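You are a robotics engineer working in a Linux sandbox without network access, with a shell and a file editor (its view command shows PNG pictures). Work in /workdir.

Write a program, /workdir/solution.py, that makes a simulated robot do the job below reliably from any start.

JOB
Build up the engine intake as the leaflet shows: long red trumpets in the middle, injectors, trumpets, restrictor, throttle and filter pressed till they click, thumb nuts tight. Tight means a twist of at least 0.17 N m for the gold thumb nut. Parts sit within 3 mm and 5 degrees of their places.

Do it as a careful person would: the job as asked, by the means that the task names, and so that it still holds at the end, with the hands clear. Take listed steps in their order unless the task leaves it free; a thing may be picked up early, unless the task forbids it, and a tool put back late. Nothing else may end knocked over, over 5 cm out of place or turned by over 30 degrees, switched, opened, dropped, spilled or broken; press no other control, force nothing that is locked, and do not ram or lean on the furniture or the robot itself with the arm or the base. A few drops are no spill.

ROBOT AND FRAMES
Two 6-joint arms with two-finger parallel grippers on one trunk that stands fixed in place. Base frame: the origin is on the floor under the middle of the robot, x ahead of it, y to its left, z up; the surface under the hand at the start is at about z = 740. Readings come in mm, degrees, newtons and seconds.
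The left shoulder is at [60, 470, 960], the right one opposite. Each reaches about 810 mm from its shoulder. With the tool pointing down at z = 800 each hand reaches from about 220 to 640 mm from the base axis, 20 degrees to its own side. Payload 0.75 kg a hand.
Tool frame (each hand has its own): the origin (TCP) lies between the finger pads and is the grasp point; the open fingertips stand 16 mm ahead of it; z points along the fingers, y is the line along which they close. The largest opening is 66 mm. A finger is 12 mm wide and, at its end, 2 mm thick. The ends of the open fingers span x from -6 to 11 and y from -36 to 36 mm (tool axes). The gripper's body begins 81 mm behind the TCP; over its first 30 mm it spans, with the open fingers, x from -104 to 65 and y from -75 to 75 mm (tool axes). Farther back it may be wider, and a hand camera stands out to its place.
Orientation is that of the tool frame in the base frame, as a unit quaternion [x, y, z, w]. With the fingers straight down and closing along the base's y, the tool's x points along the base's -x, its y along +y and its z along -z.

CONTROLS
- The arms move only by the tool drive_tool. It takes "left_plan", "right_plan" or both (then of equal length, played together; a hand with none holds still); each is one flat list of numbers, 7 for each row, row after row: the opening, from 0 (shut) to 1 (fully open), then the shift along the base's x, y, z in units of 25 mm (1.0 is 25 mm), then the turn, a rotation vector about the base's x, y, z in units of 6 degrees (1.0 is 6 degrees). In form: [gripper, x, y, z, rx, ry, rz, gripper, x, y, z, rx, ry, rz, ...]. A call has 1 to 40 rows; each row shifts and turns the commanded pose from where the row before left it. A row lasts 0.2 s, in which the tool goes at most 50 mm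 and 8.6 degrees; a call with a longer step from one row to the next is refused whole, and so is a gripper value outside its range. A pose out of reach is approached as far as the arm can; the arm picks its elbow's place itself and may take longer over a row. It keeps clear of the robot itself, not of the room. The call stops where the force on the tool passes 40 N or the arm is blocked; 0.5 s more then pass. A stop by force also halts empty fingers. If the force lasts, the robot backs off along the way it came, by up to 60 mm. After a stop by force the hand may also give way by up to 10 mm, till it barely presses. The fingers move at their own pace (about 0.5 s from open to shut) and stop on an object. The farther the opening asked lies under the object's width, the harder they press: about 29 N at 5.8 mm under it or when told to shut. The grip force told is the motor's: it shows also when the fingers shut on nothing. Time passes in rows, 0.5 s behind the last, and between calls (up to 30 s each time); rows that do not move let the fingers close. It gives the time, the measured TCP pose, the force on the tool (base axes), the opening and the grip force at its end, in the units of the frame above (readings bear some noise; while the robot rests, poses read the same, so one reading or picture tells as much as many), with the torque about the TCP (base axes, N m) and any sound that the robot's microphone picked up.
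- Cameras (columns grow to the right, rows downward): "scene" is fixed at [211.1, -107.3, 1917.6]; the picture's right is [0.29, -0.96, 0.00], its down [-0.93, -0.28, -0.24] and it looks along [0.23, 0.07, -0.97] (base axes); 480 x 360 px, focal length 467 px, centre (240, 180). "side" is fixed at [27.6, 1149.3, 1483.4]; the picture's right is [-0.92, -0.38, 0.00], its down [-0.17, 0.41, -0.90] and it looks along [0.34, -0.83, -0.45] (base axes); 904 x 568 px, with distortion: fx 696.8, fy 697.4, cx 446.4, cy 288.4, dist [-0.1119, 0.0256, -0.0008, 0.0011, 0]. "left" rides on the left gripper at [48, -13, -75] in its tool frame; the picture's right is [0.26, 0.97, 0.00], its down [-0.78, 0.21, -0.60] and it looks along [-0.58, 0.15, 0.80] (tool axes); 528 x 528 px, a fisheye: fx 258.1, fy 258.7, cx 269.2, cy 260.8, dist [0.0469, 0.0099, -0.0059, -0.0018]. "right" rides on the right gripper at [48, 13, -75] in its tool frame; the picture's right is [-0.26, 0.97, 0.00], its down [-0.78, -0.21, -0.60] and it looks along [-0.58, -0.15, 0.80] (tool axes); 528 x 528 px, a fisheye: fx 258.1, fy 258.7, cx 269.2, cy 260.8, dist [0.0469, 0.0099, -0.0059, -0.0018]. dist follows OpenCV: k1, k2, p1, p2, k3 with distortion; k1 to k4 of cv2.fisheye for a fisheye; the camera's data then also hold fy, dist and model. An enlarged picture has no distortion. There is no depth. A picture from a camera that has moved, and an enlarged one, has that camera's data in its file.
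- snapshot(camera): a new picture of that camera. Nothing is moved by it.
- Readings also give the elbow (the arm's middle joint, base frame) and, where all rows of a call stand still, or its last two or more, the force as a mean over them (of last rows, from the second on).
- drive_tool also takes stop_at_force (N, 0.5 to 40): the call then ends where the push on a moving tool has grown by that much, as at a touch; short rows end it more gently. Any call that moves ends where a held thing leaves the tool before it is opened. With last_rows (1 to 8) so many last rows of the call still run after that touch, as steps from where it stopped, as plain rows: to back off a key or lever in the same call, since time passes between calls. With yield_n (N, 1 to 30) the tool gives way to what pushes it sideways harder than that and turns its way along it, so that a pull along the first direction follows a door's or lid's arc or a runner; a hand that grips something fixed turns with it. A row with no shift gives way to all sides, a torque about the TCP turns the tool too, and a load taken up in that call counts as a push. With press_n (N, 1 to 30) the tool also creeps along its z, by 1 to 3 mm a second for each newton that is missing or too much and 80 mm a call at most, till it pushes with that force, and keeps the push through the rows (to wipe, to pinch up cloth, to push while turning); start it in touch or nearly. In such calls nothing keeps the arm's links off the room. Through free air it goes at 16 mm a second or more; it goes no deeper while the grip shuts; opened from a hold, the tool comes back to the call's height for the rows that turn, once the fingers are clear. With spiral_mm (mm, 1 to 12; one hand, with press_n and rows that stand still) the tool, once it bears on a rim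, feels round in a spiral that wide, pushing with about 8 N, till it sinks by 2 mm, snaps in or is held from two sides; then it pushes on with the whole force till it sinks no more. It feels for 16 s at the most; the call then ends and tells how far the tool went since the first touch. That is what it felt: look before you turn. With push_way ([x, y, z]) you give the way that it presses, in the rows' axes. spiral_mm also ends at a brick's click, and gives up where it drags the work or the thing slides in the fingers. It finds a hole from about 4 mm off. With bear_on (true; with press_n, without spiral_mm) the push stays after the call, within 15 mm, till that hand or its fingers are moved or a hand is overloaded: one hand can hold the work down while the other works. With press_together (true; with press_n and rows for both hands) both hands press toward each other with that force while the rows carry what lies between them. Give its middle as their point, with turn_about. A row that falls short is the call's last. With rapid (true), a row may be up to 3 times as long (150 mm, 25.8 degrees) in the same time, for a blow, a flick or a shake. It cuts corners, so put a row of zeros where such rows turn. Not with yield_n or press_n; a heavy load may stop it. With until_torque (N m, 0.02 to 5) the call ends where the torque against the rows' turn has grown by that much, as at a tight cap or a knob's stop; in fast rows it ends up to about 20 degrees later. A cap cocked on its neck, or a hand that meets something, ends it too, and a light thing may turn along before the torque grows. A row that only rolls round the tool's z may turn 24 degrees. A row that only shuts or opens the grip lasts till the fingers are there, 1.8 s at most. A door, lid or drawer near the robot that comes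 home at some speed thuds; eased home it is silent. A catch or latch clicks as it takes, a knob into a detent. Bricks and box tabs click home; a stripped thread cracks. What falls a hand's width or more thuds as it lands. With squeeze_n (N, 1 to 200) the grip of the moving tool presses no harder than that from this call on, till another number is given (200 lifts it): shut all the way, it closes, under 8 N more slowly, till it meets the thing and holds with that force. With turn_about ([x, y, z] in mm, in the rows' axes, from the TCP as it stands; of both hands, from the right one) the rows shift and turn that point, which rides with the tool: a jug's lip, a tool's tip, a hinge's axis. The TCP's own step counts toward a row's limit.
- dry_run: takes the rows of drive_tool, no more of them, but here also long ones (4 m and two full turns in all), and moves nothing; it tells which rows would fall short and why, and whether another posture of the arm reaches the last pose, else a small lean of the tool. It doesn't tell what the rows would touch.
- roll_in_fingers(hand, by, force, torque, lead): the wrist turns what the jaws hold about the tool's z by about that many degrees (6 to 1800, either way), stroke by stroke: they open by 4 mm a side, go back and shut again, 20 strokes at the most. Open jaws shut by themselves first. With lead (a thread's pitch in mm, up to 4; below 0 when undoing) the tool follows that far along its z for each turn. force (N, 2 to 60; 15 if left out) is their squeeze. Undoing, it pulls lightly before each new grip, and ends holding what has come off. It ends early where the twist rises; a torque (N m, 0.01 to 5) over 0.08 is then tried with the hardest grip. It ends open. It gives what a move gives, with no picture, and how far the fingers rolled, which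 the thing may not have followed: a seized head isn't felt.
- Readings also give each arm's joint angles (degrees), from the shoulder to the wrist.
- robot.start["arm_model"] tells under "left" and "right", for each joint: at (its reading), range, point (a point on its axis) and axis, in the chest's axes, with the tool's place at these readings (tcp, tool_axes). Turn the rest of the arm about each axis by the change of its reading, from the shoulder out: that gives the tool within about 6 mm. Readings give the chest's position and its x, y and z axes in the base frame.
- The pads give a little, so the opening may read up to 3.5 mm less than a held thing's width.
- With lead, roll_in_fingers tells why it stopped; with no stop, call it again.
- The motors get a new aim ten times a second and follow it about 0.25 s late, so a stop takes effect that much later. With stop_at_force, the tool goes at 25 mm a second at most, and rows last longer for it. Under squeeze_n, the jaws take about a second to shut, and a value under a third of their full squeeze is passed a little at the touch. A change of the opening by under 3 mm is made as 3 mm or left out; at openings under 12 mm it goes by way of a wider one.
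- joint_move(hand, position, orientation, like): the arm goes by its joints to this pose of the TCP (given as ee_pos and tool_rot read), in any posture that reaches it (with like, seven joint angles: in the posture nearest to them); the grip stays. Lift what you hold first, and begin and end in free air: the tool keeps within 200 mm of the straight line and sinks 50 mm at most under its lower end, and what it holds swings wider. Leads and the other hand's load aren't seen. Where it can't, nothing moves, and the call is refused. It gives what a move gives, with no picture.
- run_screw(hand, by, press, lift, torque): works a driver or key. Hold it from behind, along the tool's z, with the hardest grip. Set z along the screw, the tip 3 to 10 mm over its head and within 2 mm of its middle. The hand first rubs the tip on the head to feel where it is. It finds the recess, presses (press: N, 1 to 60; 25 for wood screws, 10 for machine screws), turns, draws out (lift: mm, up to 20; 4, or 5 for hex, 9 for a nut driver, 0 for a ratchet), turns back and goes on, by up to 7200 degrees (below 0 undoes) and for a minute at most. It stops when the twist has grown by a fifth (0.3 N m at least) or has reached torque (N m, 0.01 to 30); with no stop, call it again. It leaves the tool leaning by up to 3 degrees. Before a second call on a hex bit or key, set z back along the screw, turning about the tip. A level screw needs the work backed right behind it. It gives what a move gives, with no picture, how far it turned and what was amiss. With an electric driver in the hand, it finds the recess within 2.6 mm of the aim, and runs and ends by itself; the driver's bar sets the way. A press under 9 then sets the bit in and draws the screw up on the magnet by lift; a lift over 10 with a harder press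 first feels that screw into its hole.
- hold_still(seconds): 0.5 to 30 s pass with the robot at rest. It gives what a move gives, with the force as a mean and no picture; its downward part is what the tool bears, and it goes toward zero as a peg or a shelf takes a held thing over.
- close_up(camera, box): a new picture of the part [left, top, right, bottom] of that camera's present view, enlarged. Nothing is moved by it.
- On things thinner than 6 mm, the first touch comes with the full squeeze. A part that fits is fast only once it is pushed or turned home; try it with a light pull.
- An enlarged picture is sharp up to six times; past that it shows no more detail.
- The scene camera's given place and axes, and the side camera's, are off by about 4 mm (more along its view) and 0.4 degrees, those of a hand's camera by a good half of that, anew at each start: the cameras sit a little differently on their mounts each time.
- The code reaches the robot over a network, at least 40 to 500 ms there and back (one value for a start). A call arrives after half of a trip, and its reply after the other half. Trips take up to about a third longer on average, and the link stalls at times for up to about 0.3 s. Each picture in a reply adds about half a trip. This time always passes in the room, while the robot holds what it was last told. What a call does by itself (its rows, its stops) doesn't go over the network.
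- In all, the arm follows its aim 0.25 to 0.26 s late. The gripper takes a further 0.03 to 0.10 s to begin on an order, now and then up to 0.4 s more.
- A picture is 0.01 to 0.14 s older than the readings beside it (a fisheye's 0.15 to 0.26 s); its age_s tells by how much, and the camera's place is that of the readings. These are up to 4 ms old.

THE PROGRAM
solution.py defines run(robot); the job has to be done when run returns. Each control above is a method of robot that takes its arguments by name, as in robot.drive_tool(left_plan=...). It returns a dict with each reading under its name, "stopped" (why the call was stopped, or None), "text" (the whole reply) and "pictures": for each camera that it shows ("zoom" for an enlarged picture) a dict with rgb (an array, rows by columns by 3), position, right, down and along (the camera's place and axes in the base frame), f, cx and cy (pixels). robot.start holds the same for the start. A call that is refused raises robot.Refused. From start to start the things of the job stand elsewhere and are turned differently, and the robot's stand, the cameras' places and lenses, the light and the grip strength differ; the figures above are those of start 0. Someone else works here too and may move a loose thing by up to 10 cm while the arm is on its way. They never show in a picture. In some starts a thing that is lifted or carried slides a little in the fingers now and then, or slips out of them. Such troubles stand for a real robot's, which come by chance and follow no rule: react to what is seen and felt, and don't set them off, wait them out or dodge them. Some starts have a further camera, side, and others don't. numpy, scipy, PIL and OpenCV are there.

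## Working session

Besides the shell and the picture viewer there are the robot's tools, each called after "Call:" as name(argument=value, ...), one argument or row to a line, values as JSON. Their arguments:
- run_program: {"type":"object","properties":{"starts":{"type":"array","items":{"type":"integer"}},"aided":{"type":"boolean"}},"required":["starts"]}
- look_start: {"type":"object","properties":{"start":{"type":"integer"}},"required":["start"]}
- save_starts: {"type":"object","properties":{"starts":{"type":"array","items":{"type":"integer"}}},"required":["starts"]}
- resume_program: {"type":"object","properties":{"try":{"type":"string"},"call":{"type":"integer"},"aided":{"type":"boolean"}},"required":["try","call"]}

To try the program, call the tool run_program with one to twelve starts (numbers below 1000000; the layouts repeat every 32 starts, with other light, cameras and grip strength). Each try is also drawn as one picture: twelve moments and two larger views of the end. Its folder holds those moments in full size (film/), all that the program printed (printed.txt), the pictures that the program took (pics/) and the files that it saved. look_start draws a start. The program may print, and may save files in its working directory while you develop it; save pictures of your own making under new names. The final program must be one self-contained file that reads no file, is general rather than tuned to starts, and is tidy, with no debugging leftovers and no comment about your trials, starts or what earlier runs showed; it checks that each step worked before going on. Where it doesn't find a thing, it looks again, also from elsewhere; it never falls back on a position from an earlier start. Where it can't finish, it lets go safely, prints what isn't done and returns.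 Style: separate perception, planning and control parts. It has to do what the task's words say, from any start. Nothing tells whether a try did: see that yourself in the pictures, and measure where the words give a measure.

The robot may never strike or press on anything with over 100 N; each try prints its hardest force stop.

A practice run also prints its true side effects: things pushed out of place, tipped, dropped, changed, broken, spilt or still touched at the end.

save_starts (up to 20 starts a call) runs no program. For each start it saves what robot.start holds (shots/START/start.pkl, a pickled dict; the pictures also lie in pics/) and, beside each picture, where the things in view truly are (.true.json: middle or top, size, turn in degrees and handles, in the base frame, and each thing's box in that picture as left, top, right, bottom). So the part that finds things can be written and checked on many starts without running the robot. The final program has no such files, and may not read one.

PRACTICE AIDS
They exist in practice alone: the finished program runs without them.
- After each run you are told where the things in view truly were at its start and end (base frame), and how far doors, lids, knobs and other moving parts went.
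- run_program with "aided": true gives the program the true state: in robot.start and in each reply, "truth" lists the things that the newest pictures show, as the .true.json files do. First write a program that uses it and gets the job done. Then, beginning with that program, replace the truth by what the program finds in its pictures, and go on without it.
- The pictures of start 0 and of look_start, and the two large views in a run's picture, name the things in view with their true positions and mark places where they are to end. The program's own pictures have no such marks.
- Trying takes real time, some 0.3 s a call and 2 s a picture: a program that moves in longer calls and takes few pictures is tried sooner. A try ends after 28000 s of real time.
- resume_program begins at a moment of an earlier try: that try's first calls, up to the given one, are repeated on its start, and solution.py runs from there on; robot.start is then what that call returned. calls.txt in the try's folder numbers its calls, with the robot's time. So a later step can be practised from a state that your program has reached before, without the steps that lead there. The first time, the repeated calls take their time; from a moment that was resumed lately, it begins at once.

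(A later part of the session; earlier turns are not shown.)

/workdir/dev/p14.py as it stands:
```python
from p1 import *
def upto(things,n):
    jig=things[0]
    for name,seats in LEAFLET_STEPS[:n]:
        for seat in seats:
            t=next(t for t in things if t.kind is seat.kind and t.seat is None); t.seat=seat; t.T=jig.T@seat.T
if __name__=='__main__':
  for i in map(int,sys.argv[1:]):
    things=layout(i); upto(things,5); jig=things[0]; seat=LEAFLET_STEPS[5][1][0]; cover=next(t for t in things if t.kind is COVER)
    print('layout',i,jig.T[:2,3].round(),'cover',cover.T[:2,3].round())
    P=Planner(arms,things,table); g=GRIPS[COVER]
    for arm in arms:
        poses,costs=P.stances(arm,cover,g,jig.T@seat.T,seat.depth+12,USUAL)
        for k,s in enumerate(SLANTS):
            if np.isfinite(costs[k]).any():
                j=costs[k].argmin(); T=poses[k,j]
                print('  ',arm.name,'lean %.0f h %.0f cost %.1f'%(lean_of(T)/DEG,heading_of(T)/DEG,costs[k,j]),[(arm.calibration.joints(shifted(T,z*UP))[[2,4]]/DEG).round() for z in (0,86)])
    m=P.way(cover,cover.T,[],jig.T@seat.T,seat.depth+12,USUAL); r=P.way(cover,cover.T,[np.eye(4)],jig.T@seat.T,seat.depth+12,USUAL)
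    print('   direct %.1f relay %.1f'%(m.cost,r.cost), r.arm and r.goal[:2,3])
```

```bash
cd /workdir && cat src/f_plan.py
```

```text
# ======================================================================================
# Planning
# ======================================================================================
LONGEST_REACH, HIGHEST_WRIST = 582.0, 550.0   # from the shoulder
PICK_LIFT, RELAY_COST, LOWEST_PINCH = 40.0, 6.0, TABLE_Z + 11
EASY_ELBOW, LOOSE_TOP, HAND_ROOM = 60 * DEG, TABLE_Z + 78, 130.0
JOINT_RANGE = np.array([[-100, -60, 31, -115, 16, -165], [100, 67, 150, 115, 120, 165]]) * DEG
SLANTS, ALL_ROUND = np.arange(-180, 180, 5) * DEG, np.arange(-180, 180, 10)
# The least and the most lean of the tool, the most that its heading differs from the arm's own, and the most roll.
USUAL, UTMOST, TIPPING = map(tuple, np.array([(8, 62, 92, 42), (-62, 77, 165, 42), (-30, 36, 165, 60)]) * DEG)
# The toppled rail on its edge, tilted past its balance toward its underside.
TIPPED = pose(rot_y(-50 * DEG)) @ pose(p=(9, 0, 0))


class Grip:
    """A way to hold a kind: the height of the pinch on its axis, its width there, the spins of the tool about
    that axis (degrees), its weight, the squeeze, and the push that it gets in this grip (N). With a roll
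    (degrees) the jaws close on it out of level."""

    spot = PINCH

    def __init__(self, height, width, spins=ALL_ROUND, weight=0.4, squeeze=200, push=0, slack=12.0, roll=0):
        self.height, self.width, self.spins, self.roll = height, width, np.multiply(spins, DEG), roll * DEG
        self.weight, self.squeeze, self.push = weight, squeeze, push
        self.opening = min(width + slack, FULL_OPENING)

    def poses(self, T, roll=0.0):
        """The tool's poses on a thing at T, for each slant against its axis and each spin."""
        point, R = apply(T, (0, 0, self.height)), T[:3, :3] @ hand_turn(self.spins, roll, SLANTS[:, None])
        poses = np.tile(np.eye(4), (*R.shape[:2], 1, 1))
        poses[..., :3, :3], poses[..., :3, 3] = R, np.r_[point[:2], max(point[2], LOWEST_PINCH)] - R @ self.spot
        return poses


class Press(Grip):
    """How the fingertips bear on a kind that clicks: at which height and how far apart. To reach a shoulder
    they pass the neck above it with some slack."""

    spot = TIP

    def __init__(self, height, width, spins=ALL_ROUND, slack=0.0):
        super().__init__(height, width, spins, slack=slack)


GRIPS = {
    INJECTOR: Grip(33, 16, (-6, 0, 6), push=20),
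    PILLAR: Grip(40, 18),
    RAIL: Grip(12, 22, (-90, 90), 1.3),
    TOPPLED_RAIL: Grip(19, 18, (-90, 90), 1.3, slack=9),
    NUT: Grip(11.5, 22.5, weight=0.1),
    SHORT: Grip(31, 52),
    LONG: Grip(45, 52),
    COVER: Grip(74.5, 46, weight=3.3),
    RESTRICTOR: Grip(55, 43.5, push=29),
    THROTTLE: Grip(39.2, 35.8, weight=0.9, slack=7.5),
    FILTER: Grip(59.5, 49, squeeze=14),
}
# Grips with which a thing is stood up or taken out of a tight spot, but not fitted.
SPARE_GRIPS = {
    INJECTOR: [Grip(52, 12), Grip(18, 15.4)],
    PILLAR: [Grip(43, 18, roll=25), Grip(43, 18, roll=-25)],
    RAIL: [Grip(14, 22, (-90, 90), 1.3, roll=roll) for roll in (-15, 15)],
    TOPPLED_RAIL: [Grip(19, 18, (-90, 90), 1.3, slack=9, roll=roll) for roll in (-15, 15)],
    NUT: [Grip(4.5, 22.5, weight=0.1)],
    SHORT: [Grip(5, 42)],
    LONG: [Grip(5, 42)],
    RESTRICTOR: [Grip(8, 43.5)],
    THROTTLE: [Grip(0.6, 35.8, weight=0.9, slack=7.5)],
    FILTER: [Grip(4, 57, squeeze=14)],
}
PRESSES = {
    INJECTOR: Press(41, 0, (-6, 0, 6), slack=22),
    SHORT: Press(36, 44),
    LONG: Press(50, 44),
    RESTRICTOR: Press(59, 37.7),
    THROTTLE: Press(29.4, 38, slack=6),
    FILTER: Press(62.3, 14),
}
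# Where a hand hovers across the rail, so that its camera sees the top and one side.
LOOK_ACROSS = Grip(60, 54, (-30, 0, 30, 150, 180, 210))


def all_grips(kind):
    return [GRIPS[kind], *SPARE_GRIPS.get(kind, ())]


def ease(q):
    """How far joint angles stay from the ends of their useful range; negative if beyond."""
    return np.minimum(q - JOINT_RANGE[0], JOINT_RANGE[1] - q).min(-1)


def stretch(q):
    """How much straighter than is good the elbow is; there the friction shows as a large force."""
    return np.maximum(EASY_ELBOW - q[..., 2], 0)


def clearance(balls, poses, bodies, within, floor=TABLE_Z - 2):
    """For each pose, the least gap between balls that ride with it and the floor or the bodies."""
    poses = np.reshape(poses, (-1, 4, 4))
    centres = balls[:, :3] @ poses[:, :3, :3].transpose(0, 2, 1) + poses[:, None, :3, 3]
    gaps = centres[..., 2] - floor
    low, high = centres.min((0, 1)), centres.max((0, 1))
    reach = within + balls[:, 3].max()
    for body in bodies:
        corners = np.vstack(body.corners())
        if (corners.min(0) - reach < high).all() and (corners.max(0) + reach > low).all():
            gaps = np.minimum(gaps, body.distance(centres, reach))
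    return np.minimum((gaps - balls[:, 3]).min(1), within)


def has_room(arm, T, obstacles):
    """Whether the arm can take the hand, as it is now, to a pose, and the hand touches nothing there."""
    balls = hand_balls(arm.opening, arm.mount[:3, 3])
    return ease(arm.calibration.joints(T)) > -4 * DEG and clearance(balls, T, obstacles, 6.0)[0] > 0


def skin(kind):
    """Points that mark the bottom, the middle and the top of a kind."""
    ticks = [np.linspace(a, b, int((b - a) / 14) + 2) for a, b in zip(kind.low[:2], kind.high[:2])]
    grid = np.stack(np.meshgrid(*ticks, [0, kind.height / 2, kind.height]), -1).reshape(-1, 3)
    if not kind.period:
        grid[:, :2] /= np.maximum(length(grid[:, :2]) / kind.high[0], 1)[:, None]
    return grid


def natural_heading(arm, points):
    return np.arctan2(points[..., 1] - arm.shoulder[1], points[..., 0] - arm.shoulder[0])


def stance_costs(arm, poses, grip, obstacles, lift, limits=UTMOST):
    """What it costs to take each pose with the jaws open and to rise from it by `lift`: infinite if it can't
    be done, otherwise low where the arm is at ease, the hand has room and no like pose was tried in vain."""
    poses = np.asarray(poses)
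    lean, roll = lean_of(poses), np.abs(roll_of(poses))
    askew = np.abs(wrap(heading_of(poses) - natural_heading(arm, poses[..., :3, 3])))
    costs = (askew / (60 * DEG)) ** 2 + ((lean - 22 * DEG) / (22 * DEG)) ** 2 + 3 * (lean > 57 * DEG)
    costs += (roll / (15 * DEG)) ** 2
    possible = (lean > limits[0]) & (lean < limits[1]) & (askew < limits[2]) & (roll < limits[3])
    if possible.any():
        joints = np.array([arm.calibration.joints(shifted(poses[possible], rise * UP)) for rise in (0, lift)])
        eases, strains = ease(joints).min(0), stretch(joints).max(0)
        costs[possible] += 3 * np.exp(-eases / (6 * DEG)) + (1 + 2 * grip.weight) * (strains / (14 * DEG)) ** 2
        possible[possible.copy()] = eases > 0
    if possible.any():
        balls = hand_balls(grip.opening, arm.mount[:3, 3])
        balls[:, 3] += np.interp(-balls[:, 2], (-10, 70), (0, 4))
        raised = [shifted(poses[possible], rise * UP) for rise in (0, 12, 25, 45)]
        room = np.min([clearance(balls, at, obstacles, 6.0) for at in raised], 0)
        costs[possible] += np.where(room > 0, (6 - room) ** 2 / 6, np.inf)
        for tried in arm.tried:
            costs[possible] += [2 * np.exp(-apart(T, tried, 20, 12) ** 2) for T in poses[possible]]
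    return np.where(possible, costs, np.inf)


def fouls(arm, poses, grip, body):
    """At which poses the hand touches the thing that it is to grip, on its way down or beside the pinch."""
    camera = arm.mount[:3, 3]
    gap = lambda opening, rise: clearance(hand_balls(opening, camera), shifted(poses, rise * UP), [body], 3.0, 0)
    return (gap(grip.width + 3, 0) < 0) | (np.min([gap(grip.opening, rise) for rise in range(0, 60, 8)], 0) < 2)


def lowest(costs):
    return np.unravel_index(costs.argmin(), costs.shape)


def cheapest(transfers):
    return min(transfers, key=lambda transfer: transfer.cost, default=Transfer())


class Transfer:
    """How an arm takes a thing somewhere: the grip, the tool's poses and the thing's at both ends, and the cost."""

    def __init__(self, cost=np.inf, arm=None, thing=None, grip=None, pick=None, place=None, goal=None):
        self.cost, self.arm, self.thing, self.grip = cost, arm, thing, grip
        self.pick, self.place, self.origin, self.goal = pick, place, thing and thing.T, goal
        self.final = True

    def then(self, rest):
        """Makes this the first leg of a longer way."""
        self.cost, self.final = self.cost + RELAY_COST + rest.cost, False
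        return self


class Planner:
    """Plans transfers among things that stand still."""

    def __init__(self, arms, things, table):
        self.arms, self.things, self.table, self.known = arms, things, table, {}

    def around(self, thing):
        return [other for other in self.things if other is not thing]

    def stances(self, arm, thing, grip, T, lift, limits, roll=0.0):
        """The tool's poses on a thing at T, and their costs."""
        key = (arm, grip, T.tobytes(), limits, roll)
            poses = grip.poses(T, roll)
            costs = stance_costs(arm, poses, grip, self.around(thing), lift, limits)
            fine = np.isfinite(costs)
            if not grip.roll and limits is not TIPPING and fine.any():
                costs[fine] += np.where(fouls(arm, poses[fine], grip, Body(thing.solids, T)), np.inf, 0)
            self.known[key] = poses, costs

    def pick_cost(self, arm, thing, grip, T, limits=UTMOST):
        return self.stances(arm, thing, grip, T, PICK_LIFT, limits, grip.roll)[1].min()

    def transfer(self, arm, thing, grip, source, goal, lift, limits=USUAL):
        """The best way for an arm to take a thing from one pose to another, which it enters from `lift` above."""
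        picks, pick_costs = self.stances(arm, thing, grip, source, PICK_LIFT, limits, grip.roll)
        period, options = thing.kind.period if standing(goal) or thing.kind.lying is None else 0, []
        for turn in np.arange(0, 6.2, period or 7) if np.isfinite(pick_costs).any() else ():
            places, place_costs = self.stances(arm, thing, grip, spun(goal, turn), lift, limits)
            costs = pick_costs[:, :, None] + place_costs[:, None, :]
            slant, a, b = lowest(np.where(np.eye(len(grip.spins)), costs, np.inf) if period else costs)
            if np.isfinite(costs[slant, a, b]) and (a == b or not period):
                reached = spun(goal, turn + grip.spins[b] - grip.spins[a]) if thing.kind.period else goal
                pick, place = picks[slant, a], places[slant, b]
                options.append(Transfer(costs[slant, a, b], arm, thing, grip, pick, place, reached))
        return cheapest(options)

    def free_spots(self, thing, posture):
        """The poses on the table at which a thing has room in a posture, and what their lack of room costs."""
        kind, spots = thing.kind, []
        grid = list(itertools.product(range(260, 560, 30), range(-390, 391, 30)))
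        period = kind.period if standing(posture) else 2 * np.pi
        for yaw in np.arange(0, period or 0.1, 15 * DEG if period == np.pi else 45 * DEG):
            poses = np.array([upright(x, y, TABLE_Z, yaw) @ posture for x, y in grid])
            points = skin(kind) @ poses[0, :3, :3].T + poses[:, None, :3, 3]
            room = np.min([body.distance(points, 70.0).min(1) for body in self.around(thing)], 0)
            within = np.minimum(-self.table.distance(points).max(1), 60)
            costs = (np.maximum(45 - room, 0) / 20) ** 2 + (70 - room) / 50 + ((60 - within) / 30) ** 2
            spots += [spot for spot, r, w in zip(zip(poses, costs), room, within) if r > 14 and w > 15]
        return spots

    def resting_places(self, thing, arms, posture):
        """Various free poses for a thing in a posture, those first that are handy for all of the arms."""
        if thing.kind is INJECTOR and standing(posture):
            slots = free_slots(self.around(thing))
            return [upright(*slot[:3, 3], yaw * DEG) for yaw in sorted(ALL_ROUND[::3], key=abs) for slot in slots]
        key, chosen = (thing, arms, posture.tobytes()), []
            unhandy = lambda T: sum(((length(T[:2, 3] - arm.shoulder[:2]) - 480) / 140) ** 4 for arm in arms)
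            for T, _ in sorted(self.free_spots(thing, posture), key=lambda spot: spot[1] + unhandy(spot[0])):
                if len(chosen) < 24 and all(apart(T, other, 55, 10) > 1 for other in chosen):
                    chosen.append(T)
            self.known[key] = chosen

    def way(self, thing, source, postures, goal, lift, limits):
        """The first leg of the best way to the goal on which a thing is set down in each of the postures in
        turn. It bears the cost of the whole way."""
        main, options = GRIPS[thing.kind], []
        if not postures:
            return cheapest(self.transfer(arm, thing, main, source, goal, lift) for arm in self.arms)
        grips = all_grips(thing.kind) if limits is UTMOST else [main]
        last = min(self.arms, key=lambda arm: self.stances(arm, thing, main, goal, lift, USUAL)[1].min())
        rest = lambda leg: self.way(thing, leg.goal, postures[1:], goal, lift, limits)
        for arm, grip in itertools.product(self.arms, grips):
            if self.pick_cost(arm, thing, grip, source, limits) < cheapest(options).cost - RELAY_COST:
                places = self.resting_places(thing, (arm, last if len(postures) == 1 else arm), postures[0])
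                legs = (self.transfer(arm, thing, grip, source, T, PICK_LIFT, limits) for T in places)
                legs = (leg.then(rest(leg)) for leg in legs if leg.arm)
                options += itertools.islice((leg for leg in legs if np.isfinite(leg.cost)), 4 - len(postures))
        return cheapest(options)

    def best_way(self, candidates, goal, lift):
        """The cheapest transfer that brings one of the candidates to the goal, or on its way there."""
        erect, lying = np.eye(4), candidates[0].kind.lying
        ways = lambda postures, limits: [self.way(thing, thing.T, postures, goal, lift, limits) for thing in candidates]
        best = cheapest(ways([], USUAL))
        if best.cost > RELAY_COST + 3:
            best = cheapest([best] + ways([erect], USUAL))
        for postures in ([erect], [erect, erect], [lying, erect]):
            if best.arm is None and postures[0] is not None:
                best = cheapest(ways(postures, UTMOST))
        return best

    def without(self, *gone):
        return Planner(self.arms, [thing for thing in self.things if thing not in gone], self.table)

    def move_aside(self, thing, point):
        """The best transfer that sets a thing down well away from a point."""
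        options = []
        for arm, grip in itertools.product(self.arms, all_grips(thing.kind)):
            places = [T for T in self.resting_places(thing, (arm,), np.eye(4))
                      if not Body(thing.solids, T).nears(point, HAND_ROOM)]
            legs = (self.transfer(arm, thing, grip, thing.T, T, PICK_LIFT, UTMOST) for T in places)
            options += itertools.islice((leg.then(Transfer(0)) for leg in legs if leg.arm), 3)
        return cheapest(options)

    def clearing_move(self, thing, goal, lift):
        """The transfer that sets aside what hems a thing in most, if only loose parts keep it from the goal."""
        near = [other for other in self.around(thing)
                if other.kind in GRIPS and other.seat is None and other.nears(thing.middle, HAND_ROOM)]
        if not near or self.without(*near).best_way([thing], goal, lift).arm is None:
            return Transfer()
        ways = list(itertools.product(self.arms, all_grips(thing.kind)))
        cost_left = lambda other: min(self.without(other).pick_cost(arm, thing, grip, thing.T) for arm, grip in ways)
        near.sort(key=lambda other: (cost_left(other), length(other.middle - thing.middle)))
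        moves = (self.move_aside(other, thing.middle) for other in near)
        return next((move for move in moves if move.arm), Transfer())

    def next_move(self, candidates, goal, lift):
        """The next transfer toward the goal: that of a candidate or else that of a part which hems one in."""
        best = self.best_way(candidates, goal, lift)
        return best if best.arm else cheapest(self.clearing_move(thing, goal, lift) for thing in candidates)

    def tipping_move(self, thing):
        """The best transfer that leaves the toppled rail where it falls back onto its underside."""
        return cheapest(self.transfer(arm, thing, grip, thing.T, T, PICK_LIFT, TIPPING)
                        for arm, grip in itertools.product(self.arms, all_grips(thing.kind))
                        for T in self.resting_places(thing, (arm,), TIPPED))

    def put_away(self, arm):
        """A pose for the hand's load and one for the tool: where the load came from or, if it has shifted too much
        for that, elsewhere."""
        thing = arm.load
        spins = ALL_ROUND * DEG if thing.kind.lying is not None else [0.0]
        postures = [posture for posture in (np.eye(4), thing.kind.lying) if posture is not None]
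        elsewhere = [self.resting_places(thing, (arm,), posture) for posture in postures]
        for goal in itertools.chain([thing.move.origin], *elsewhere):
            places = [spun(goal, spin) @ inv(arm.in_tool) for spin in spins]
            costs = stance_costs(arm, places, arm.grip, self.around(thing), PICK_LIFT)
            if np.isfinite(costs.min()):
                return spun(goal, spins[costs.argmin()]), places[costs.argmin()]
        return thing.move.origin, thing.move.pick


def polar(arm, T):
    """A pose as the wrist's distance, bearing and height from the shoulder, the heading against that
    bearing, the lean and the roll."""
    wrist = T[:3, 3] - T[:3, 2] * WRIST_TO_TCP - arm.shoulder
    bearing = np.arctan2(wrist[1], wrist[0])
    return np.array([length(wrist[:2]), bearing, wrist[2], wrap(heading_of(T) - bearing), lean_of(T), roll_of(T)])


def from_polar(arm, numbers):
    distance, bearing, height, heading, lean, roll = numbers
    height = min(height, HIGHEST_WRIST)
    distance = min(distance, np.sqrt(LONGEST_REACH ** 2 - height ** 2))
    R = rot_z(bearing + heading) @ rot_x(roll) @ rot_y(np.pi - lean)
    wrist = arm.shoulder + (distance * np.cos(bearing), distance * np.sin(bearing), height)
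    return pose(R, wrist + R[:, 2] * WRIST_TO_TCP)


def unfolded(arm, numbers):
    """The pose for polar numbers, with the roll or the lean lessened as far as the wrist's range asks."""
    numbers = np.array(numbers)
    while True:
        T = from_polar(arm, numbers)
        q = arm.calibration.joints(T)
        if q[4] > JOINT_RANGE[1, 4] and abs(numbers[5]) > 10 * DEG:
            numbers[5] *= 0.97
        elif numbers[4] < 0 or (q[4] > JOINT_RANGE[0, 4] - 2 * DEG and abs(q[3]) < JOINT_RANGE[1, 3] + 5 * DEG):
            return T
        else:
            numbers[4] -= 1 * DEG


def sweep(arm, A, B, step, turn_step):
    """Poses from A (left out) to B on a way that swings about the shoulder."""
    a, b = polar(arm, A), polar(arm, B)
    way = [unfolded(arm, a + (b - a) * t) for t in np.linspace(0, 1, 9)]
    count = int(np.ceil(sum(max(length(Q[:3, 3] - P[:3, 3]) / step, length(rotvec(Q[:3, :3] @ P[:3, :3].T)) / turn_step)
                            for P, Q in zip(way, way[1:]))))
    return [unfolded(arm, a + (b - a) * k / count) for k in range(1, count)] + [B]


def plan_route(arm, goal, balls, obstacles):
    """The corners of a way to the goal: up, across above all that stands or may stand there, and down."""
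    start, best = arm.tool, (-np.inf, None)
    raised = lambda T, z: unfolded(arm, polar(arm, shifted(T, (z - T[2, 3]) * UP)))
    at_ends = min(clearance(balls, [start, goal], obstacles, 20.0).min() - 1.0, 15.0)
    top = max(start[2, 3], goal[2, 3])
    for corners in [[goal]] + [[raised(start, z), raised(goal, z), goal] for z in np.arange(top, top + 240, 25)]:
        across, upright_leg = (15.0, LOOSE_TOP - 10), (min(at_ends, 3.0), TABLE_Z - 2)
        needs = [across] if len(corners) == 1 else [upright_leg, across, upright_leg]
        spare = min(clearance(balls, sweep(arm, A, B, 12.0, 5 * DEG), obstacles, 20.0, floor).min() - need
                    for A, B, (need, floor) in zip([start] + corners, corners, needs))
        if spare >= 0:
            return corners
        best = max(best, (spare, corners), key=lambda entry: entry[0])
    return best[1]


def plan_stance(arms, part, grip, obstacles):
    """The arm and the tool's pose for a press on a part or a look at it. The arm that brought it is preferred."""
    poses, bringer = grip.poses(part.T), part.move and part.move.arm
    costs = np.array([stance_costs(arm, poses, grip, obstacles, PICK_LIFT, USUAL) + 2 * (arm is not bringer)
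                      for arm in arms])
    if np.isinf(costs.min()):
        raise Trouble(f"no hand can get at the {part.kind.name}")
    which, slant, spin = lowest(costs)
    return arms[which], poses[slant, spin]


def plan_strokes(arms, nut, obstacles):
    """The arm, the lean and the first and last heading for the best strokes that screw a nut down. A stroke
    spans an odd number of half flutes, so that a nut that has followed it looks changed."""
    grip, options = GRIPS[NUT], []
    point = apply(nut, (0, 0, grip.height))
    for arm, lean in itertools.product(arms, np.arange(0, 56, 5) * DEG):
        headings = natural_heading(arm, point) + np.arange(90, -91, -5) * DEG
        poses = [hand_pose(point, heading, lean) for heading in headings]
        free = np.isfinite(stance_costs(arm, poses, grip, obstacles, 14))
        strains = stretch(np.array([arm.calibration.joints(T) for T in poses]))
        for strain in np.arange(0, 21, 4) * DEG:
            for a, b in np.flatnonzero(np.diff(np.r_[0, free & (strains <= strain), 0])).reshape(-1, 2):
                for span in np.arange(1.5, min((headings[a] - headings[b - 1]) / FLUTE + 0.01, 7)) * FLUTE:
                    merit = np.log(span) - lean / (80 * DEG) - (strain / (16 * DEG)) ** 2
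                    options.append((merit, arm, lean, (headings[a] + headings[b - 1]) / 2, span))
    if not options:
        raise Trouble("no hand can get at the nut")
    _, arm, lean, middle, span = max(options, key=lambda option: option[0])
    return arm, lean, middle + span / 2, middle - span / 2
```

```bash
cd /workdir && cat src/i_job.py
```

```text
# ======================================================================================
# The job
# ======================================================================================
# Where a hand looks at the jig from: x and y (toward its own side) from the jig, height, heading
# against the arm's own, and lean.
SIGHTING_STANCES = ((-130, 110, 215, 0, 15), (-170, 20, 200, 45, 30), (-60, 190, 190, -35, 35), (-150, 60, 185, 10, 38),
                    (-110, 150, 240, -40, 5), (-190, 90, 180, 50, 8), (-70, 60, 200, 0, 28))
# Where a hand looks over the table from: x, y (toward its own side) and heading (outward).
SEARCH_STANCES = ((400, 400, 10), (400, 170, -30), (230, 300, -15))
PUSHES = (8, 14, 20, 25, 29, 32)   # N
# The hardest press on a part (N) and how far it may be askew for it (degrees), one try after the other.
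PRESS_TRIES = ((25, 2), (25, 2), (25, 2.5), (32, 2.5), (32, 3), (32, 3), (32, 3.5), (32, 4), (32, 4.5), (32, 5))
# Where a load is aimed, one try after the other: ahead and to the left, as the hand faces. How far
# ahead the load is, is what the hand's camera tells least well.
AIMS = ((-0.5, 0.2), (-1.2, 0.2), (0.2, 0.2), (-2, 0.2), (-1, 1.1), (-1, -0.7), (1, 0.2), (0, 1.1), (0, -0.7),
        (-2, 1.1), (-2, -0.7))


class Job:
    def __init__(self, robot):
        self.arms = [Arm(robot, name) for name in ("left", "right")]
        self.bench = Bench(robot)
        self.done = []

    def clicked(self, part):
        """Whether a click was heard since the part was brought to its seat; no other part is worked on meanwhile."""
        part.clicked = any(arm.clicks for arm in self.arms)
        return part.clicked

    # ---- moving about

    def travel(self, arm, goal, opening=None):
        balls = hand_balls(max(arm.opening, opening or 0), arm.mount[:3, 3])
        if arm.load:
            balls = np.vstack([balls, np.pad(apply(arm.in_tool, skin(arm.load.kind)), ((0, 0), (0, 1)))])
        for _ in range(3):
            corners, poses = plan_route(arm, goal, balls, self.bench.others(arm.load)), []
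            for A, B in zip([arm.tool] + corners, corners):
                if length(twist_of(inv(A) @ B) / spread(3, 1)) > 1 or B is goal:
                    poses += sweep(arm, A, B, ROW_SHIFT, ROW_TURN) + [B]
            if arm.follow(poses[:-1], opening) and length(arm.tool[:3, 3] - goal[:3, 3]) < 40:
                return
            arm.rise(20)
        raise Mishap(f"the {arm.name} arm was stopped on its way")

    def park(self, *arms):
        for arm in arms:
            side = np.sign(arm.shoulder[1])
            parked = hand_pose(np.array([230, side * 680, 1080.0]), side * 45 * DEG, 10 * DEG)
            if length(arm.tool[:3, 3] - parked[:3, 3]) > 40:
                self.travel(arm, parked)

    def make_room(self, arm):
        self.park(*[other for other in self.arms if other is not arm])

    def calibrate(self, arm):
        self.make_room(arm)
        side = np.sign(arm.shoulder[1])
        for x, y, z, heading, lean in SIGHTING_STANCES:
            point = apply(self.bench.jig.T, (x, side * y, z))
            T = hand_pose(point, natural_heading(arm, point) + side * heading * DEG, lean * DEG)
            self.travel(arm, from_polar(arm, polar(arm, T)), FULL_OPENING)
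            self.bench.sight_jig(arm, *((8, 3) if len(arm.calibration.sightings) < 2 else (4, 1.5)))
        if len(arm.calibration.sightings) < 4:
            raise Mishap(f"the {arm.name} hand doesn't see the jig")

    # ---- taking and setting down

    def pick(self, move):
        """Takes a thing up, unless a close look shows that the plan for it no longer holds; tells whether it did."""
        arm, thing, grip = move.arm, move.thing, move.grip
        self.make_room(arm)
        self.travel(arm, shifted(move.pick, PICK_LIFT * UP), grip.opening)
        self.bench.check_loose(arm, thing)
        seen = thing.T if thing.kind.period else spun(thing.T, -yaw_of(inv(move.origin) @ thing.T))
        if apart(move.origin, seen, 8, 10) > 1:
            return False
        move.pick, move.origin = seen @ inv(move.origin) @ move.pick, seen
        arm.tried.append(move.pick)
        arm.slide(shifted(move.pick, 4 * UP), 15)
        arm.settle(move.pick, 1.0, 1.2)
        arm.set_jaws(0, grip.squeeze)
        if not arm.holds(grip):
            arm.set_jaws(grip.opening)
            self.bench.forget(thing)
            raise Mishap(f"the fingers missed the {thing.kind.name}")
        arm.load, arm.grip, arm.in_tool, thing.move = thing, grip, lined_up(inv(arm.tool) @ thing.T), move
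        arm.rise(PICK_LIFT + 5)
        self.bench.check_load(arm)
        return True

    def carrying_pose(self, arm, goal, planned):
        """The tool's pose that puts the load at a goal, as near to a planned pose as the load's symmetry allows."""
        period, turn = arm.load.kind.period, yaw_of(inv(goal) @ planned @ arm.in_tool)
        return spun(goal, np.round(turn / period) * period if period else turn) @ inv(arm.in_tool)

    def lower(self, arm, goal, gap):
        """Lets the load down to a gap above its goal, giving way sideways; tells whether it got there."""
        R, foot = arm.tool[:3, :3], arm.in_tool[:3, 3]
        while True:
            before = arm.offset(goal)
            point = apply(arm.tool, foot) - np.r_[np.clip(before[:2], -0.7, 0.7), min(before[2] - gap + 3, 20)]
            arm.creep(pose(R, point - R @ foot), foot)
            if not gap + 2 < arm.offset(goal)[2] < before[2] - 2.5:
                return arm.offset(goal)[2] <= gap + 2

    def release(self, arm):
        arm.load = None
        arm.push(0)
        arm.set_jaws(arm.grip.opening)
        arm.rise(PICK_LIFT)

    def aim(self, arm, goal, aside, planned, depth):
        """Brings the load to just above a goal that takes it `depth` deep, and dips it in; tells whether it went in."""
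        goal = shifted(goal, rot_z(heading_of(planned)) @ (*aside, 0))
        start = arm.above(shifted(self.carrying_pose(arm, goal, planned), depth * UP), 5.5)
        arm.slide(start, 5)
        arm.settle(start, 0.6, 2.5, arm.in_tool[:3, 3], (0.45 if arm.load.kind.high[1] > 100 else 1.3) * DEG)
        arm.dip(arm.offset(goal)[2] - depth + 5, touching=True)
        if depth and arm.offset(goal)[2] > depth - 3:
            arm.push(4)
        return not depth or arm.offset(goal)[2] < depth - 3

    def put_down(self, arm, goal, planned):
        """Sets the load on the table, or an injector into the rack."""
        thing = arm.load
        depth = RACK.height - RACK_FLOOR_Z if thing.kind is INJECTOR and standing(goal) else 0
        self.travel(arm, shifted(self.carrying_pose(arm, goal, planned), (depth + 16) * UP))
        for aside in AIMS:
            self.bench.find_load(arm)
            if self.aim(arm, goal, aside, planned, depth):
                break
            arm.push(0)
            arm.rise(14)
        self.lower(arm, goal, -6)
        thing.T, thing.astray = shifted(goal, arm.offset(goal) * (1, 1, 0)), not standing(goal)
        self.release(arm)

    def tip_over(self, arm, place):
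        """Holds the load on its edge, past its balance, opens and draws the lower finger out from under it."""
        self.travel(arm, shifted(place, 16 * UP))
        arm.slide(shifted(place, 4 * UP), 5)
        arm.settle(place, 2.0, 1.2)
        arm.load = None
        arm.set_jaws(arm.grip.opening)
        arm.slide(arm.tool @ pose(p=-25 * UP), 5)
        arm.rise(PICK_LIFT)

    # ---- fitting parts

    def hover(self, move, seat):
        """Holds the load above its seat and looks at both; returns where the seat is seen to be."""
        arm, goal = move.arm, self.bench.jig.T @ seat.T
        high = shifted(self.carrying_pose(arm, goal, move.place), (seat.depth + 16) * UP)
        if length(arm.offset(goal)[:2]) > 10:
            self.travel(arm, high)
        else:
            arm.slide(high, 8)
        self.bench.check_load(arm)
        self.bench.sight_jig(arm, 2, 0.7)
        goal = self.bench.find_seat(arm, seat)
        T = self.carrying_pose(arm, goal, move.place)
        if abs(lean_of(T) - lean_of(move.place)) > 4 * DEG and not has_room(arm, T, self.bench.others(arm.load)):
            raise Mishap(f"the {arm.load.kind.name} lies askew in the fingers")
        return goal

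    def bed_down(self, arm, goal, seat):
        """Lets a load that has entered its seat down into it; tells whether it rests there."""
        self.lower(arm, goal, seat.rest)
        arm.push(5)
        self.bench.check_load(arm)
        off = inv(goal) @ arm.load.T
        return off[2, 3] < seat.rest + 3 and length(off[:2, 3]) < 3.5 and tilt_of(off) < 4 * DEG

    def press(self, arm, part, most):
        """Pushes down ever harder till the part clicks, the hand slides or `most` (N) is reached."""
        touch, start = arm.q, arm.tool[2, 3]
        for force in PUSHES:
            if not self.clicked(part) and force <= most and arm.tool[2, 3] > start - 7:
                arm.push(force, touch)

    def insert(self, move, seat):
        arm, part = move.arm, move.thing
        for aside in AIMS:
            goal = self.hover(move, seat)
            part.seat = seat
            for either in self.arms:
                either.clicks = 0
            entered = self.aim(arm, goal, aside, move.place, seat.depth)
            if entered and self.bed_down(arm, goal, seat) or self.clicked(part):
                break
            arm.push(0)
            arm.rise(seat.depth + 10 - arm.offset(goal)[2])
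            part.seat = None
        else:
            arm.tried.append(move.place)
            raise Mishap(f"the {part.kind.name} doesn't go in")
        arm.load = None
        self.press(arm, part, arm.grip.push)
        part.T = shifted(goal, (0 if self.clicked(part) else seat.rest) * UP)
        self.release(arm)

    def press_home(self, part, most, allowed):
        """Presses from above on a part that rests in its seat, with up to `most` (N), unless it is seen to be
        more askew than allowed."""
        press = PRESSES[part.kind]
        arm, T = plan_stance(self.arms, part, press, self.bench.others(part))
        arm.tried.append(T)
        self.make_room(arm)
        self.travel(arm, shifted(T, 35 * UP), press.opening)
        self.bench.check_seated(arm, part)
        if self.askew(part) > allowed:
            return
        point = apply(part.T, (0, 0, press.height))
        start = arm.above(shifted(T, point - apply(T, TIP)), 5.5)
        arm.slide(shifted(start, 2 * UP), 8)
        arm.settle(start, 0.6, 2.0, TIP)
        arm.set_jaws(press.width)
        arm.dip(apply(arm.tool, TIP)[2] - point[2] + 3, touching=True)
        self.press(arm, part, most)
        arm.push(0)
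        arm.set_jaws(press.opening)
        arm.rise(PICK_LIFT)
        self.bench.check_seated(arm, part)

    def stroke(self, arm, nut, lean, first, last):
        """Turns a nut by one stroke. Tells whether the fingers were felt to slide round it: its rim then forces
        them apart, or they work their way off it, which ends the stroke."""
        grip, point = GRIPS[NUT], apply(nut.T, (0, 0, 10.5))
        T = hand_pose(point, first, lean)
        if arm.tool[2, 3] > T[2, 3] + 8:
            arm.slide(shifted(T, 3 * UP), 8)
        arm.settle(T, 1.5, 1.2)
        arm.set_jaws(0)
        start, openings, worked_off = apply(arm.tool, PINCH), [arm.opening], False
        for heading in np.linspace(first, last, max(3, int(np.ceil((first - last) / (33 * DEG)))) + 1)[1:]:
            if arm.holds(grip) and not worked_off:
                arm.swing(point - 0.3 * UP, lean, heading, down=3, touching=True)
                openings.append(arm.opening)
                worked_off = length((apply(arm.tool, PINCH) - start)[:2]) > 5
        arm.push(0)
        arm.set_jaws(grip.opening)
        arm.swing(point + 3 * UP, lean, first)
        return worked_off or np.max(openings - np.minimum.accumulate(openings)) > 0.45

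    def screw_down(self, nut):
        """Turns a nut till it is down and its flutes show that it withstands the hardest grip, which slides
        round it only at about twice the twist that is asked for. The higher it seems to stand, the more
        strokes it has to withstand."""
        arm, lean, first, last = plan_strokes(self.arms, nut.T, self.bench.others(nut))
        self.make_room(arm)
        self.travel(arm, hand_pose(apply(nut.T, (0, 0, 35)), first, lean), GRIPS[NUT].opening)
        self.bench.check_seated(arm, nut)
        withstood = 0
        for _ in range(int(12 * 2 * np.pi / (first - last))):
            before, slid = yaw_of(nut.T), self.stroke(arm, nut, lean, first, last)
            rise, turn = self.bench.check_seated(arm, nut), abs(wrap(yaw_of(nut.T) - before, FLUTE))
            withstood = 0 if turn > 5 * DEG else withstood + (slid and turn < 3.5 * DEG)
            if withstood >= max(3, 2 * rise) and rise < 3.5:
                arm.rise(PICK_LIFT)
                return
        raise Mishap("a nut didn't get tight")

    # ---- the steps

    def planner(self):
        return Planner(self.arms, self.bench.things, self.bench.table)

    def check_rail(self, rail):
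        """Looks at a rail that may have fallen. One that lies on its side is tipped back and has to be found anew."""
        arm, T = plan_stance(self.arms, rail, LOOK_ACROSS, self.bench.others(rail))
        self.make_room(arm)
        self.travel(arm, T, FULL_OPENING)
        toppled = self.bench.find_toppled(arm, rail)
        if toppled:
            move = self.planner().tipping_move(toppled)
            if move.arm and self.pick(move):
                self.tip_over(move.arm, move.place)
            raise Mishap("the fuel rail has toppled")

    def bring(self, seat, candidates=None):
        """Takes a part to its seat, by way of the table if no hand can do that in one go; returns it. A part
        that has come to rest on something else is taken first."""
        loose = self.bench.loose(seat.kind)
        perched = [thing for thing in loose if apply(thing.T, skin(thing.kind))[:, 2].min() > TABLE_Z + 11]
        candidates = candidates or perched or loose
        if not candidates:
            raise Mishap(f"no {seat.kind.name} was found")
        if seat.kind is RAIL and candidates[0].astray:
            self.check_rail(candidates[0])
        for _ in range(10):
            move = self.planner().next_move(candidates, self.bench.jig.T @ seat.T, seat.depth + 12)
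            if move.arm is None:
                break
            if not self.pick(move):
                continue
            if move.final:
                self.insert(move, seat)
                return move.thing
            self.put_down(move.arm, move.goal, move.place)
        for thing in candidates:
            if thing.astray:
                self.bench.forget(thing)
        raise Mishap(f"no hand can bring the {seat.kind.name} to its place")

    def look_at(self, part):
        """Makes sure that a part that was set on the jig is there."""
        arm, above = part.move.arm, shifted(part.move.place, PICK_LIFT * UP)
        if length(arm.tool[:3, 3] - above[:3, 3]) > 25:
            self.make_room(arm)
            self.travel(arm, above, GRIPS[part.kind].opening)
        self.bench.check_seated(arm, part)

    def askew(self, part):
        """By how many degrees a part that has a front is turned from its place."""
        return abs(wrap(yaw_of(part.T) - yaw_of(self.bench.jig.T))) / DEG if part.kind.period == 2 * np.pi else 0.0

    def click_home(self, part, seat):
        """Presses a part till it clicks. The click locks its turn, so one that is askew is first set down anew."""
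        for most, allowed in PRESS_TRIES:
            if self.clicked(part):
                break
            if self.askew(part) > allowed:
                part.seat = None
                self.look_at(self.bring(seat, [part]))
            else:
                self.press_home(part, most, allowed)
        if not self.clicked(part):
            raise Mishap(f"the {part.kind.name} didn't click")
        if self.askew(part) > 5:
            print(f"Not right: the {part.kind.name} has clicked home {self.askew(part):.0f} degrees askew.")

    def install(self, seat):
        """Sets a part in its seat and presses or screws it home."""
        part = self.bench.occupant(seat) or self.bring(seat)
        self.look_at(part)
        if part.kind is NUT:
            self.screw_down(part)
        elif part.kind in PRESSES:
            self.click_home(part, seat)

    def empty_hands(self):
        """Puts away what the hands still hold, and takes them out of the way."""
        for arm in self.arms:
            thing = arm.load
            if thing and thing.seat is None and arm.holds(arm.grip):
                self.put_down(arm, *self.planner().put_away(arm))
            elif thing:
                if thing.seat:
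                    thing.T, thing.astray = shifted(self.bench.jig.T @ thing.seat.T, thing.seat.rest * UP), True
                else:
                    self.bench.forget(thing)
                self.release(arm)
        self.park(*self.arms)

    def look_round(self, thoroughly):
        """Looks over the table; for what the scene camera doesn't show, if need be also with the hands' cameras."""
        self.empty_hands()
        self.bench.survey()
        for arm, (x, y, heading) in itertools.product(self.arms, SEARCH_STANCES):
            if thoroughly and any(self.bench.missing(kind) for kind in LOOSE_KINDS):
                side = np.sign(arm.shoulder[1])
                self.make_room(arm)
                stance = hand_pose(np.array([x, side * y, 1010.0]), side * heading * DEG, -10 * DEG)
                self.travel(arm, stance, FULL_OPENING)
                self.bench.survey_from(arm)

    def persist(self, step, *arguments):
        """Does a step; after a mishap it looks round and tries again."""
        for attempt in range(7):
            try:
                if attempt:
                    self.look_round(thoroughly=attempt > 1)
                return step(*arguments)
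            except Mishap as mishap:
                reason = str(mishap)
        raise Trouble(reason)

    def in_order(self, seats):
        """The seats of a step, those farthest from the parts first, so that no part is carried past its like."""
        middle = np.mean([thing.T[1, 3] for thing in self.bench.loose(seats[0].kind)] or [0])
        return sorted(seats, key=lambda seat: -abs((self.bench.jig.T @ seat.T)[1, 3] - middle))

    def find_jig(self):
        self.look_round(thoroughly=False)
        if self.bench.jig is None:
            raise Mishap("the jig wasn't found")

    def prepare(self):
        self.persist(self.find_jig)
        for arm in self.arms:
            self.persist(self.calibrate, arm)

    def do_step(self, name, seats):
        for seat in self.in_order(seats):
            for arm in self.arms:
                arm.tried = []
            self.persist(self.install, seat)
        self.done.append(name)


def run(robot):
    job = Job(robot)
    try:
        job.prepare()
        for name, seats in LEAFLET_STEPS:
            job.do_step(name, seats)
    except (Trouble, robot.Refused) as trouble:
        print(f"Stopped, as {trouble}. Not done:", ", ".join(name for name, _ in LEAFLET_STEPS if name not in job.done))
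    try:
        job.empty_hands()
    except (Mishap, robot.Refused) as trouble:
        print(f"The hands are not clear, as {trouble}.")
```

```bash
cd /workdir && cat dev/x33.py; cat dev/p17.py; cut -c1-220 runs/057_start192/log.txt | tail -60
```

```text
def main(robot):
    job=restore('/workdir/runs/051_start192/cp_trumpets.pkl')
    for a in job.arms: a.stiff_elbow=0.0
    after(Arm,'go',lambda r,arm,*a,**k: say('   go',r,(arm.q/DEG).round(1)[:3],'sense',arm.sense[:3].round(1),'F',arm.force.round(),'stiff %.0f'%(arm.stiff_elbow/DEG)))
    steps(job,5,6)
from p14 import *
def show(m,lift):
    if not m.arm: return 'none'
    q=[m.arm.calibration.joints(T)/DEG for T in (m.pick,m.place,shifted(m.place,lift*UP))]
    return '%s %.1f l%.0f h%.0f>%.0f q3 %.0f>%.0f/%.0f q2 %.0f q5 %.0f'%(m.arm.name[0],m.cost,lean_of(m.place)/DEG,heading_of(m.pick)/DEG,heading_of(m.place)/DEG,q[0][2],q[1][2],q[2][2],q[1][1],q[1][4])
for i in map(int,sys.argv[1:]):
    things=layout(i); upto(things,5); jig=things[0]; seat=LEAFLET_STEPS[5][1][0]; cover=next(t for t in things if t.kind is COVER); out=[]
    for k in range(3):
        m=Planner(arms,things,table).next_move([cover],jig.T@seat.T,seat.depth+12); out.append(show(m,86 if m.final else 40))
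        if m.arm is None or m.final: break
        cover.T=m.goal; out.append('@%s y%.0f'%(m.goal[:2,3].round(),yaw_of(m.goal)/DEG))
    print(i,jig.T[:2,3].round(),' | '.join(out),flush=True)
 961 1621.6    go True [-28.5  38.3  96. ] sense [-0.8  0.8  0.4] F [-3.  3.  4.] stiff 0
 962 1622.9    go True [-28.6  38.4  96. ] sense [-0.6  0.6  0.6] F [-2.  2.  4.] stiff 0
 964 1626.2    go True [-28.7  33.   95.5] sense [-0.4 -1.  -0.8] F [  1.   0. -11.] stiff 0
 965 1626.2   fit plenum_cover sup 0.67 n 294 [ 1.31 -1.3  -0.13  0.37 -0.7   0.36] 0.5s
 965 1626.2 load [-1.2 -1.   0.8] tilt 0.6 open 45.5 T [597.0, 342.0] z[783.0, 860.0] yaw 1.0 tilt 0
 966 1631.7    go True [-42.3  44.8  51.9] sense [-1.  1. -1.] F [-18.  15.  -6.] stiff 0
 967 1631.7   fit plenum_cover sup 0.72 n 289 [-0.85 -0.39  0.1  -0.22  0.13 -0.72] 0.5s
 967 1631.7 load [-0.7 -1.4  0. ] tilt 0.4 open 45.5 T [553.0, -36.0] z[885.0, 962.0] yaw -91.0 tilt 0
 968 1631.7   fit jig sup 0.81 n 32 [ 0.23 -0.18  0.06  0.    0.09 -0.07] 0.2s
 969 1634.1    go True [-42.4  45.   54.6] sense [-1.   0.9  1. ] F [ 3. -3.  0.] stiff 0
 970 1635.2    go True [-42.4  44.7  54.8] sense [-1.  -1.   0.7] F [ 15. -14.  -7.] stiff 0
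 971 1636.5    go True [-42.4  44.6  54.7] sense [-0.9 -1.   0.8] F [ 14. -12.  -8.] stiff 0
 972 1637.7    go True [-42.4  44.5  54.8] sense [-1.  -0.9  0.6] F [ 16. -16.  -7.] stiff 0
 973 1638.8    go True [-42.4  44.3  55. ] sense [-0.8 -0.8  0.2] F [  7.  -7. -10.] stiff 0
 974 1640.2    go True [-42.4  44.6  53.8] sense [-0.9  1.  -0.1] F [-17.  15.  -5.] stiff 0
 975 1641.4    go True [-42.3  45.   53.6] sense [-1.   0.9  0.2] F [-11.   9.  -2.] stiff 0
 976 1642.6    go True [-42.3  45.1  53.4] sense [-0.9  0.8  0.6] F [-7.  6. -2.] stiff 0
 976 1642.6 UNSETTLED [-42.  45.  53. -23.  33.  33.]
 976 1642.6 hover off [ 2.  -0.6 81.6 -0.3  0.5  0.4] F [-7.  6. -2.] open 45.5
 977 1644.6    go True [-42.3  46.2  53.3] sense [-0.9  1.   0.6] F [-8.  7. -1.] stiff 0
 977 1644.6 AIM True off [ 0.3 -0.4 68.7  0.5 -0.1  0.2] F [-8.  7. -1.] open 45.5
 978 1647.0    go True [-42.4  46.4  57.7] sense [-0.9  1.   1. ] F [ 4. -4.  0.] stiff 0
 979 1649.4    go True [-42.3  48.3  57.9] sense [-0.9  1.   1. ] F [-6.  4. -1.] stiff 0
 980 1651.8    go True [-42.2  49.6  58. ] sense [-0.9  1.   1. ] F [-5.  7.  6.] stiff 0
 981 1654.0    go True [-42.1  49.7  58.2] sense [-0.9  1.   1. ] F [-9. 10. 12.] stiff 0
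 981 1654.0 low False off [ 1.  -3.4 13.8  0.7  1.6  0.4] F [-9. 10. 12.] open 45.8
 982 1655.8 push 5 off [-2.8  0.2  1.9  1.5  0.9 -0. ] F [-3.  2.  1.] open 45.5
 983 1655.8   fit plenum_cover sup 0.68 n 287 [-0.19 -0.04  0.04 -0.3   0.98 -0.33] 0.5s
 983 1655.8 load [-0.7 -1.4 -0.1] tilt 2.3 open 45.5 T [554.0, -34.0] z[796.0, 876.0] yaw -90.0 tilt 2
 985 1659.7   !  {} row 5 (left hand): the force on the tool passed its limit at 40 N (the readings are from after the stop); CMD=MEAS []
 985 1659.7    go False [-41.8  50.   57.3] sense [-0. -1. -1.] F [ 5. -4.  0.] stiff 65
 986 1664.5   !  {} row 21 (left hand): the force on the tool passed its limit at 40 N (the readings are from after the stop); CMD=MEAS []
 986 1664.5    go False [-42.3  48.9  55.5] sense [-1. -1. -1.] F [-3.  3. -2.] stiff 65
 987 1664.5   fit plenum_cover sup 0.71 n 297 [-0.25  0.15  0.    0.05 -0.88  0.1 ] 0.5s
 987 1664.5 load [-0.5 -1.3 -0.3] tilt 3.8 open 45.5 T [551.0, -32.0] z[814.0, 902.0] yaw -90.0 tilt 4
 988 1664.5   fit jig sup 0.74 n 43 [ 0.36 -0.55 -0.13  0.03  0.07 -0.09] 0.3s
 989 1671.3    go True [-42.5  44.5  54. ] sense [-1. -1. -1.] F [  8.  -6. -10.] stiff 65
 990 1672.7    go True [-42.5  44.9  54.6] sense [-0.9  0.9 -0. ] F [ 3. -2.  0.] stiff 65
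 991 1674.1    go True [-42.6  44.6  54.8] sense [-0.6 -0.9 -0.5] F [ 21. -18.  -5.] stiff 65
 992 1675.5    go True [-42.6  44.5  54.9] sense [-0.6 -0.9 -0.7] F [ 21. -19.  -5.] stiff 65
 993 1676.9    go True [-42.6  44.5  54.9] sense [-0.5 -0.9 -0.6] F [ 20. -18.  -6.] stiff 65
 994 1678.3    go True [-42.6  44.4  55. ] sense [-0.6 -0.8 -0.8] F [ 12. -11.  -6.] stiff 65
 995 1679.7    go True [-42.6  44.3  55. ] sense [-0.7 -0.7 -0.9] F [11. -8. -7.] stiff 65
 996 1681.1    go True [-42.6  44.5  55.5] sense [-0.6  1.  -0.7] F [-7.  8. -2.] stiff 65
 996 1681.1 UNSETTLED [-43.  45.  55. -23.  33.  34.]
 996 1681.1 hover off [-4.6  3.6 73.1  0.4 -0.5 -0.3] F [-7.  8. -2.] open 45.5
 997 1682.9    go True [-42.5  45.1  55.9] sense [-0.6  1.   1. ] F [-1.  2. -1.] stiff 65
 997 1682.9 AIM True off [-6.7  6.  62.8  1.3 -1.1 -0.1] F [-1.  2. -1.] open 45.5
 998 1686.7    go True [-42.6  47.3  56.6] sense [-0.6  1.   1. ] F [ 0. -0.  0.] stiff 65
 999 1693.3    go True [-42.7  47.7  61. ] sense [-0.6  1.   1. ] F [ 12. -12.   1.] stiff 65
1000 1697.2    go True [-42.7  49.5  60.9] sense [-0.6  1.   1. ] F [-4.  2.  2.] stiff 65
1000 1697.2 low True off [-1.5  2.6  0.4 -0.3 -0.2  0.6] F [-4.  2.  2.] open 45.5
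1001 1699.0 push 5 off [-1.7  2.5 -0.1  0.2  0.1  1. ] F [-1.  1.  8.] open 45.5
1002 1699.0   fit plenum_cover sup 0.70 n 290 [ 1.81  0.15 -0.03  0.13  0.04 -0.31] 0.5s
1002 1699.0 load [-1.6 -1.1  1.1] tilt 0.1 open 45.5 T [555.0, -34.0] z[796.0, 872.0] yaw -90.0 tilt 0
1005 1706.4    go True [-42.7  46.4  59.1] sense [ 0.1 -1.  -1. ] F [ 1. -2. -7.] stiff 65
1006 1706.4   fit plenum_cover sup 0.70 n 325 [ 0.19 -0.18 -0.34  0.15 -0.16  0.04] 0.5s
1006 1706.4 SEEN plenum cover 0.70 [-0.3  0.1 -0.3  0.2  0.1  0. ] y0.4 T [554.0, -34.0] z[796.0, 872.0] yaw -90.0 tilt 0
1007 1708.1 CHECKPOINT plenum_cover
1009 1721.1    go True [ 52.4 -23.1 108. ] sense [ 1.  -0.6 -1. ] F [-0.  0. -7.] stiff 65
```

```bash
cd /workdir/dev && time python p17.py 0 4 9 10 15 21 12 23 25 26 1 2 3 5 2>&1 | cut -c1-250; grep -n "stretch(" ../src/*.py
```

```text
0 [561. -35.] l 7.0 l55 h31>-60 q3 95>61/56 q2 51 q5 21
4 [557. -38.] l 7.4 l55 h36>-60 q3 87>62/56 q2 50 q5 21
9 [551. -41.] l 7.3 l55 h38>-60 q3 104>63/58 q2 50 q5 20
10 [545. -40.] l 6.5 l50 h32>-60 q3 108>60/53 q2 50 q5 25
15 [566. -26.] l 6.5 l55 h19>-60 q3 96>62/57 q2 50 q5 22
21 [555. -34.] l 6.9 l50 h31>-50 q3 124>61/54 q2 49 q5 20
12 [601.  15.] l 6.9 l55 h39>-60 q3 92>61/55 q2 51 q5 27
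23 [599.   8.] l 7.2 l50 h33>-40 q3 114>60/53 q2 50 q5 20
25 [604.   7.] l 8.2 l55 h23>-50 q3 94>62/56 q2 50 q5 17
26 [614.  11.] l 8.8 l55 h28>-50 q3 87>59/54 q2 52 q5 18
1 [503.  18.] l 1.6 l35 h27>-60 q3 126>71/63 q2 40 q5 36
2 [539.  16.] l 2.2 l40 h32>-30 q3 104>67/59 q2 43 q5 32
3 [507.  23.] l 1.7 l35 h39>-70 q3 118>68/59 q2 42 q5 42
5 [549.  12.] l 2.8 l40 h26>-40 q3 124>64/56 q2 45 q5 31
../src/f_plan.py:94:def stretch(q):
../src/f_plan.py:143:        eases, strains = ease(joints).min(0), stretch(joints).max(0)
../src/f_plan.py:409:        strains = stretch(np.array([arm.calibration.joints(T) for T in poses]))
real	0m2.709s
user	0m2.577s
sys	0m0.108s
```

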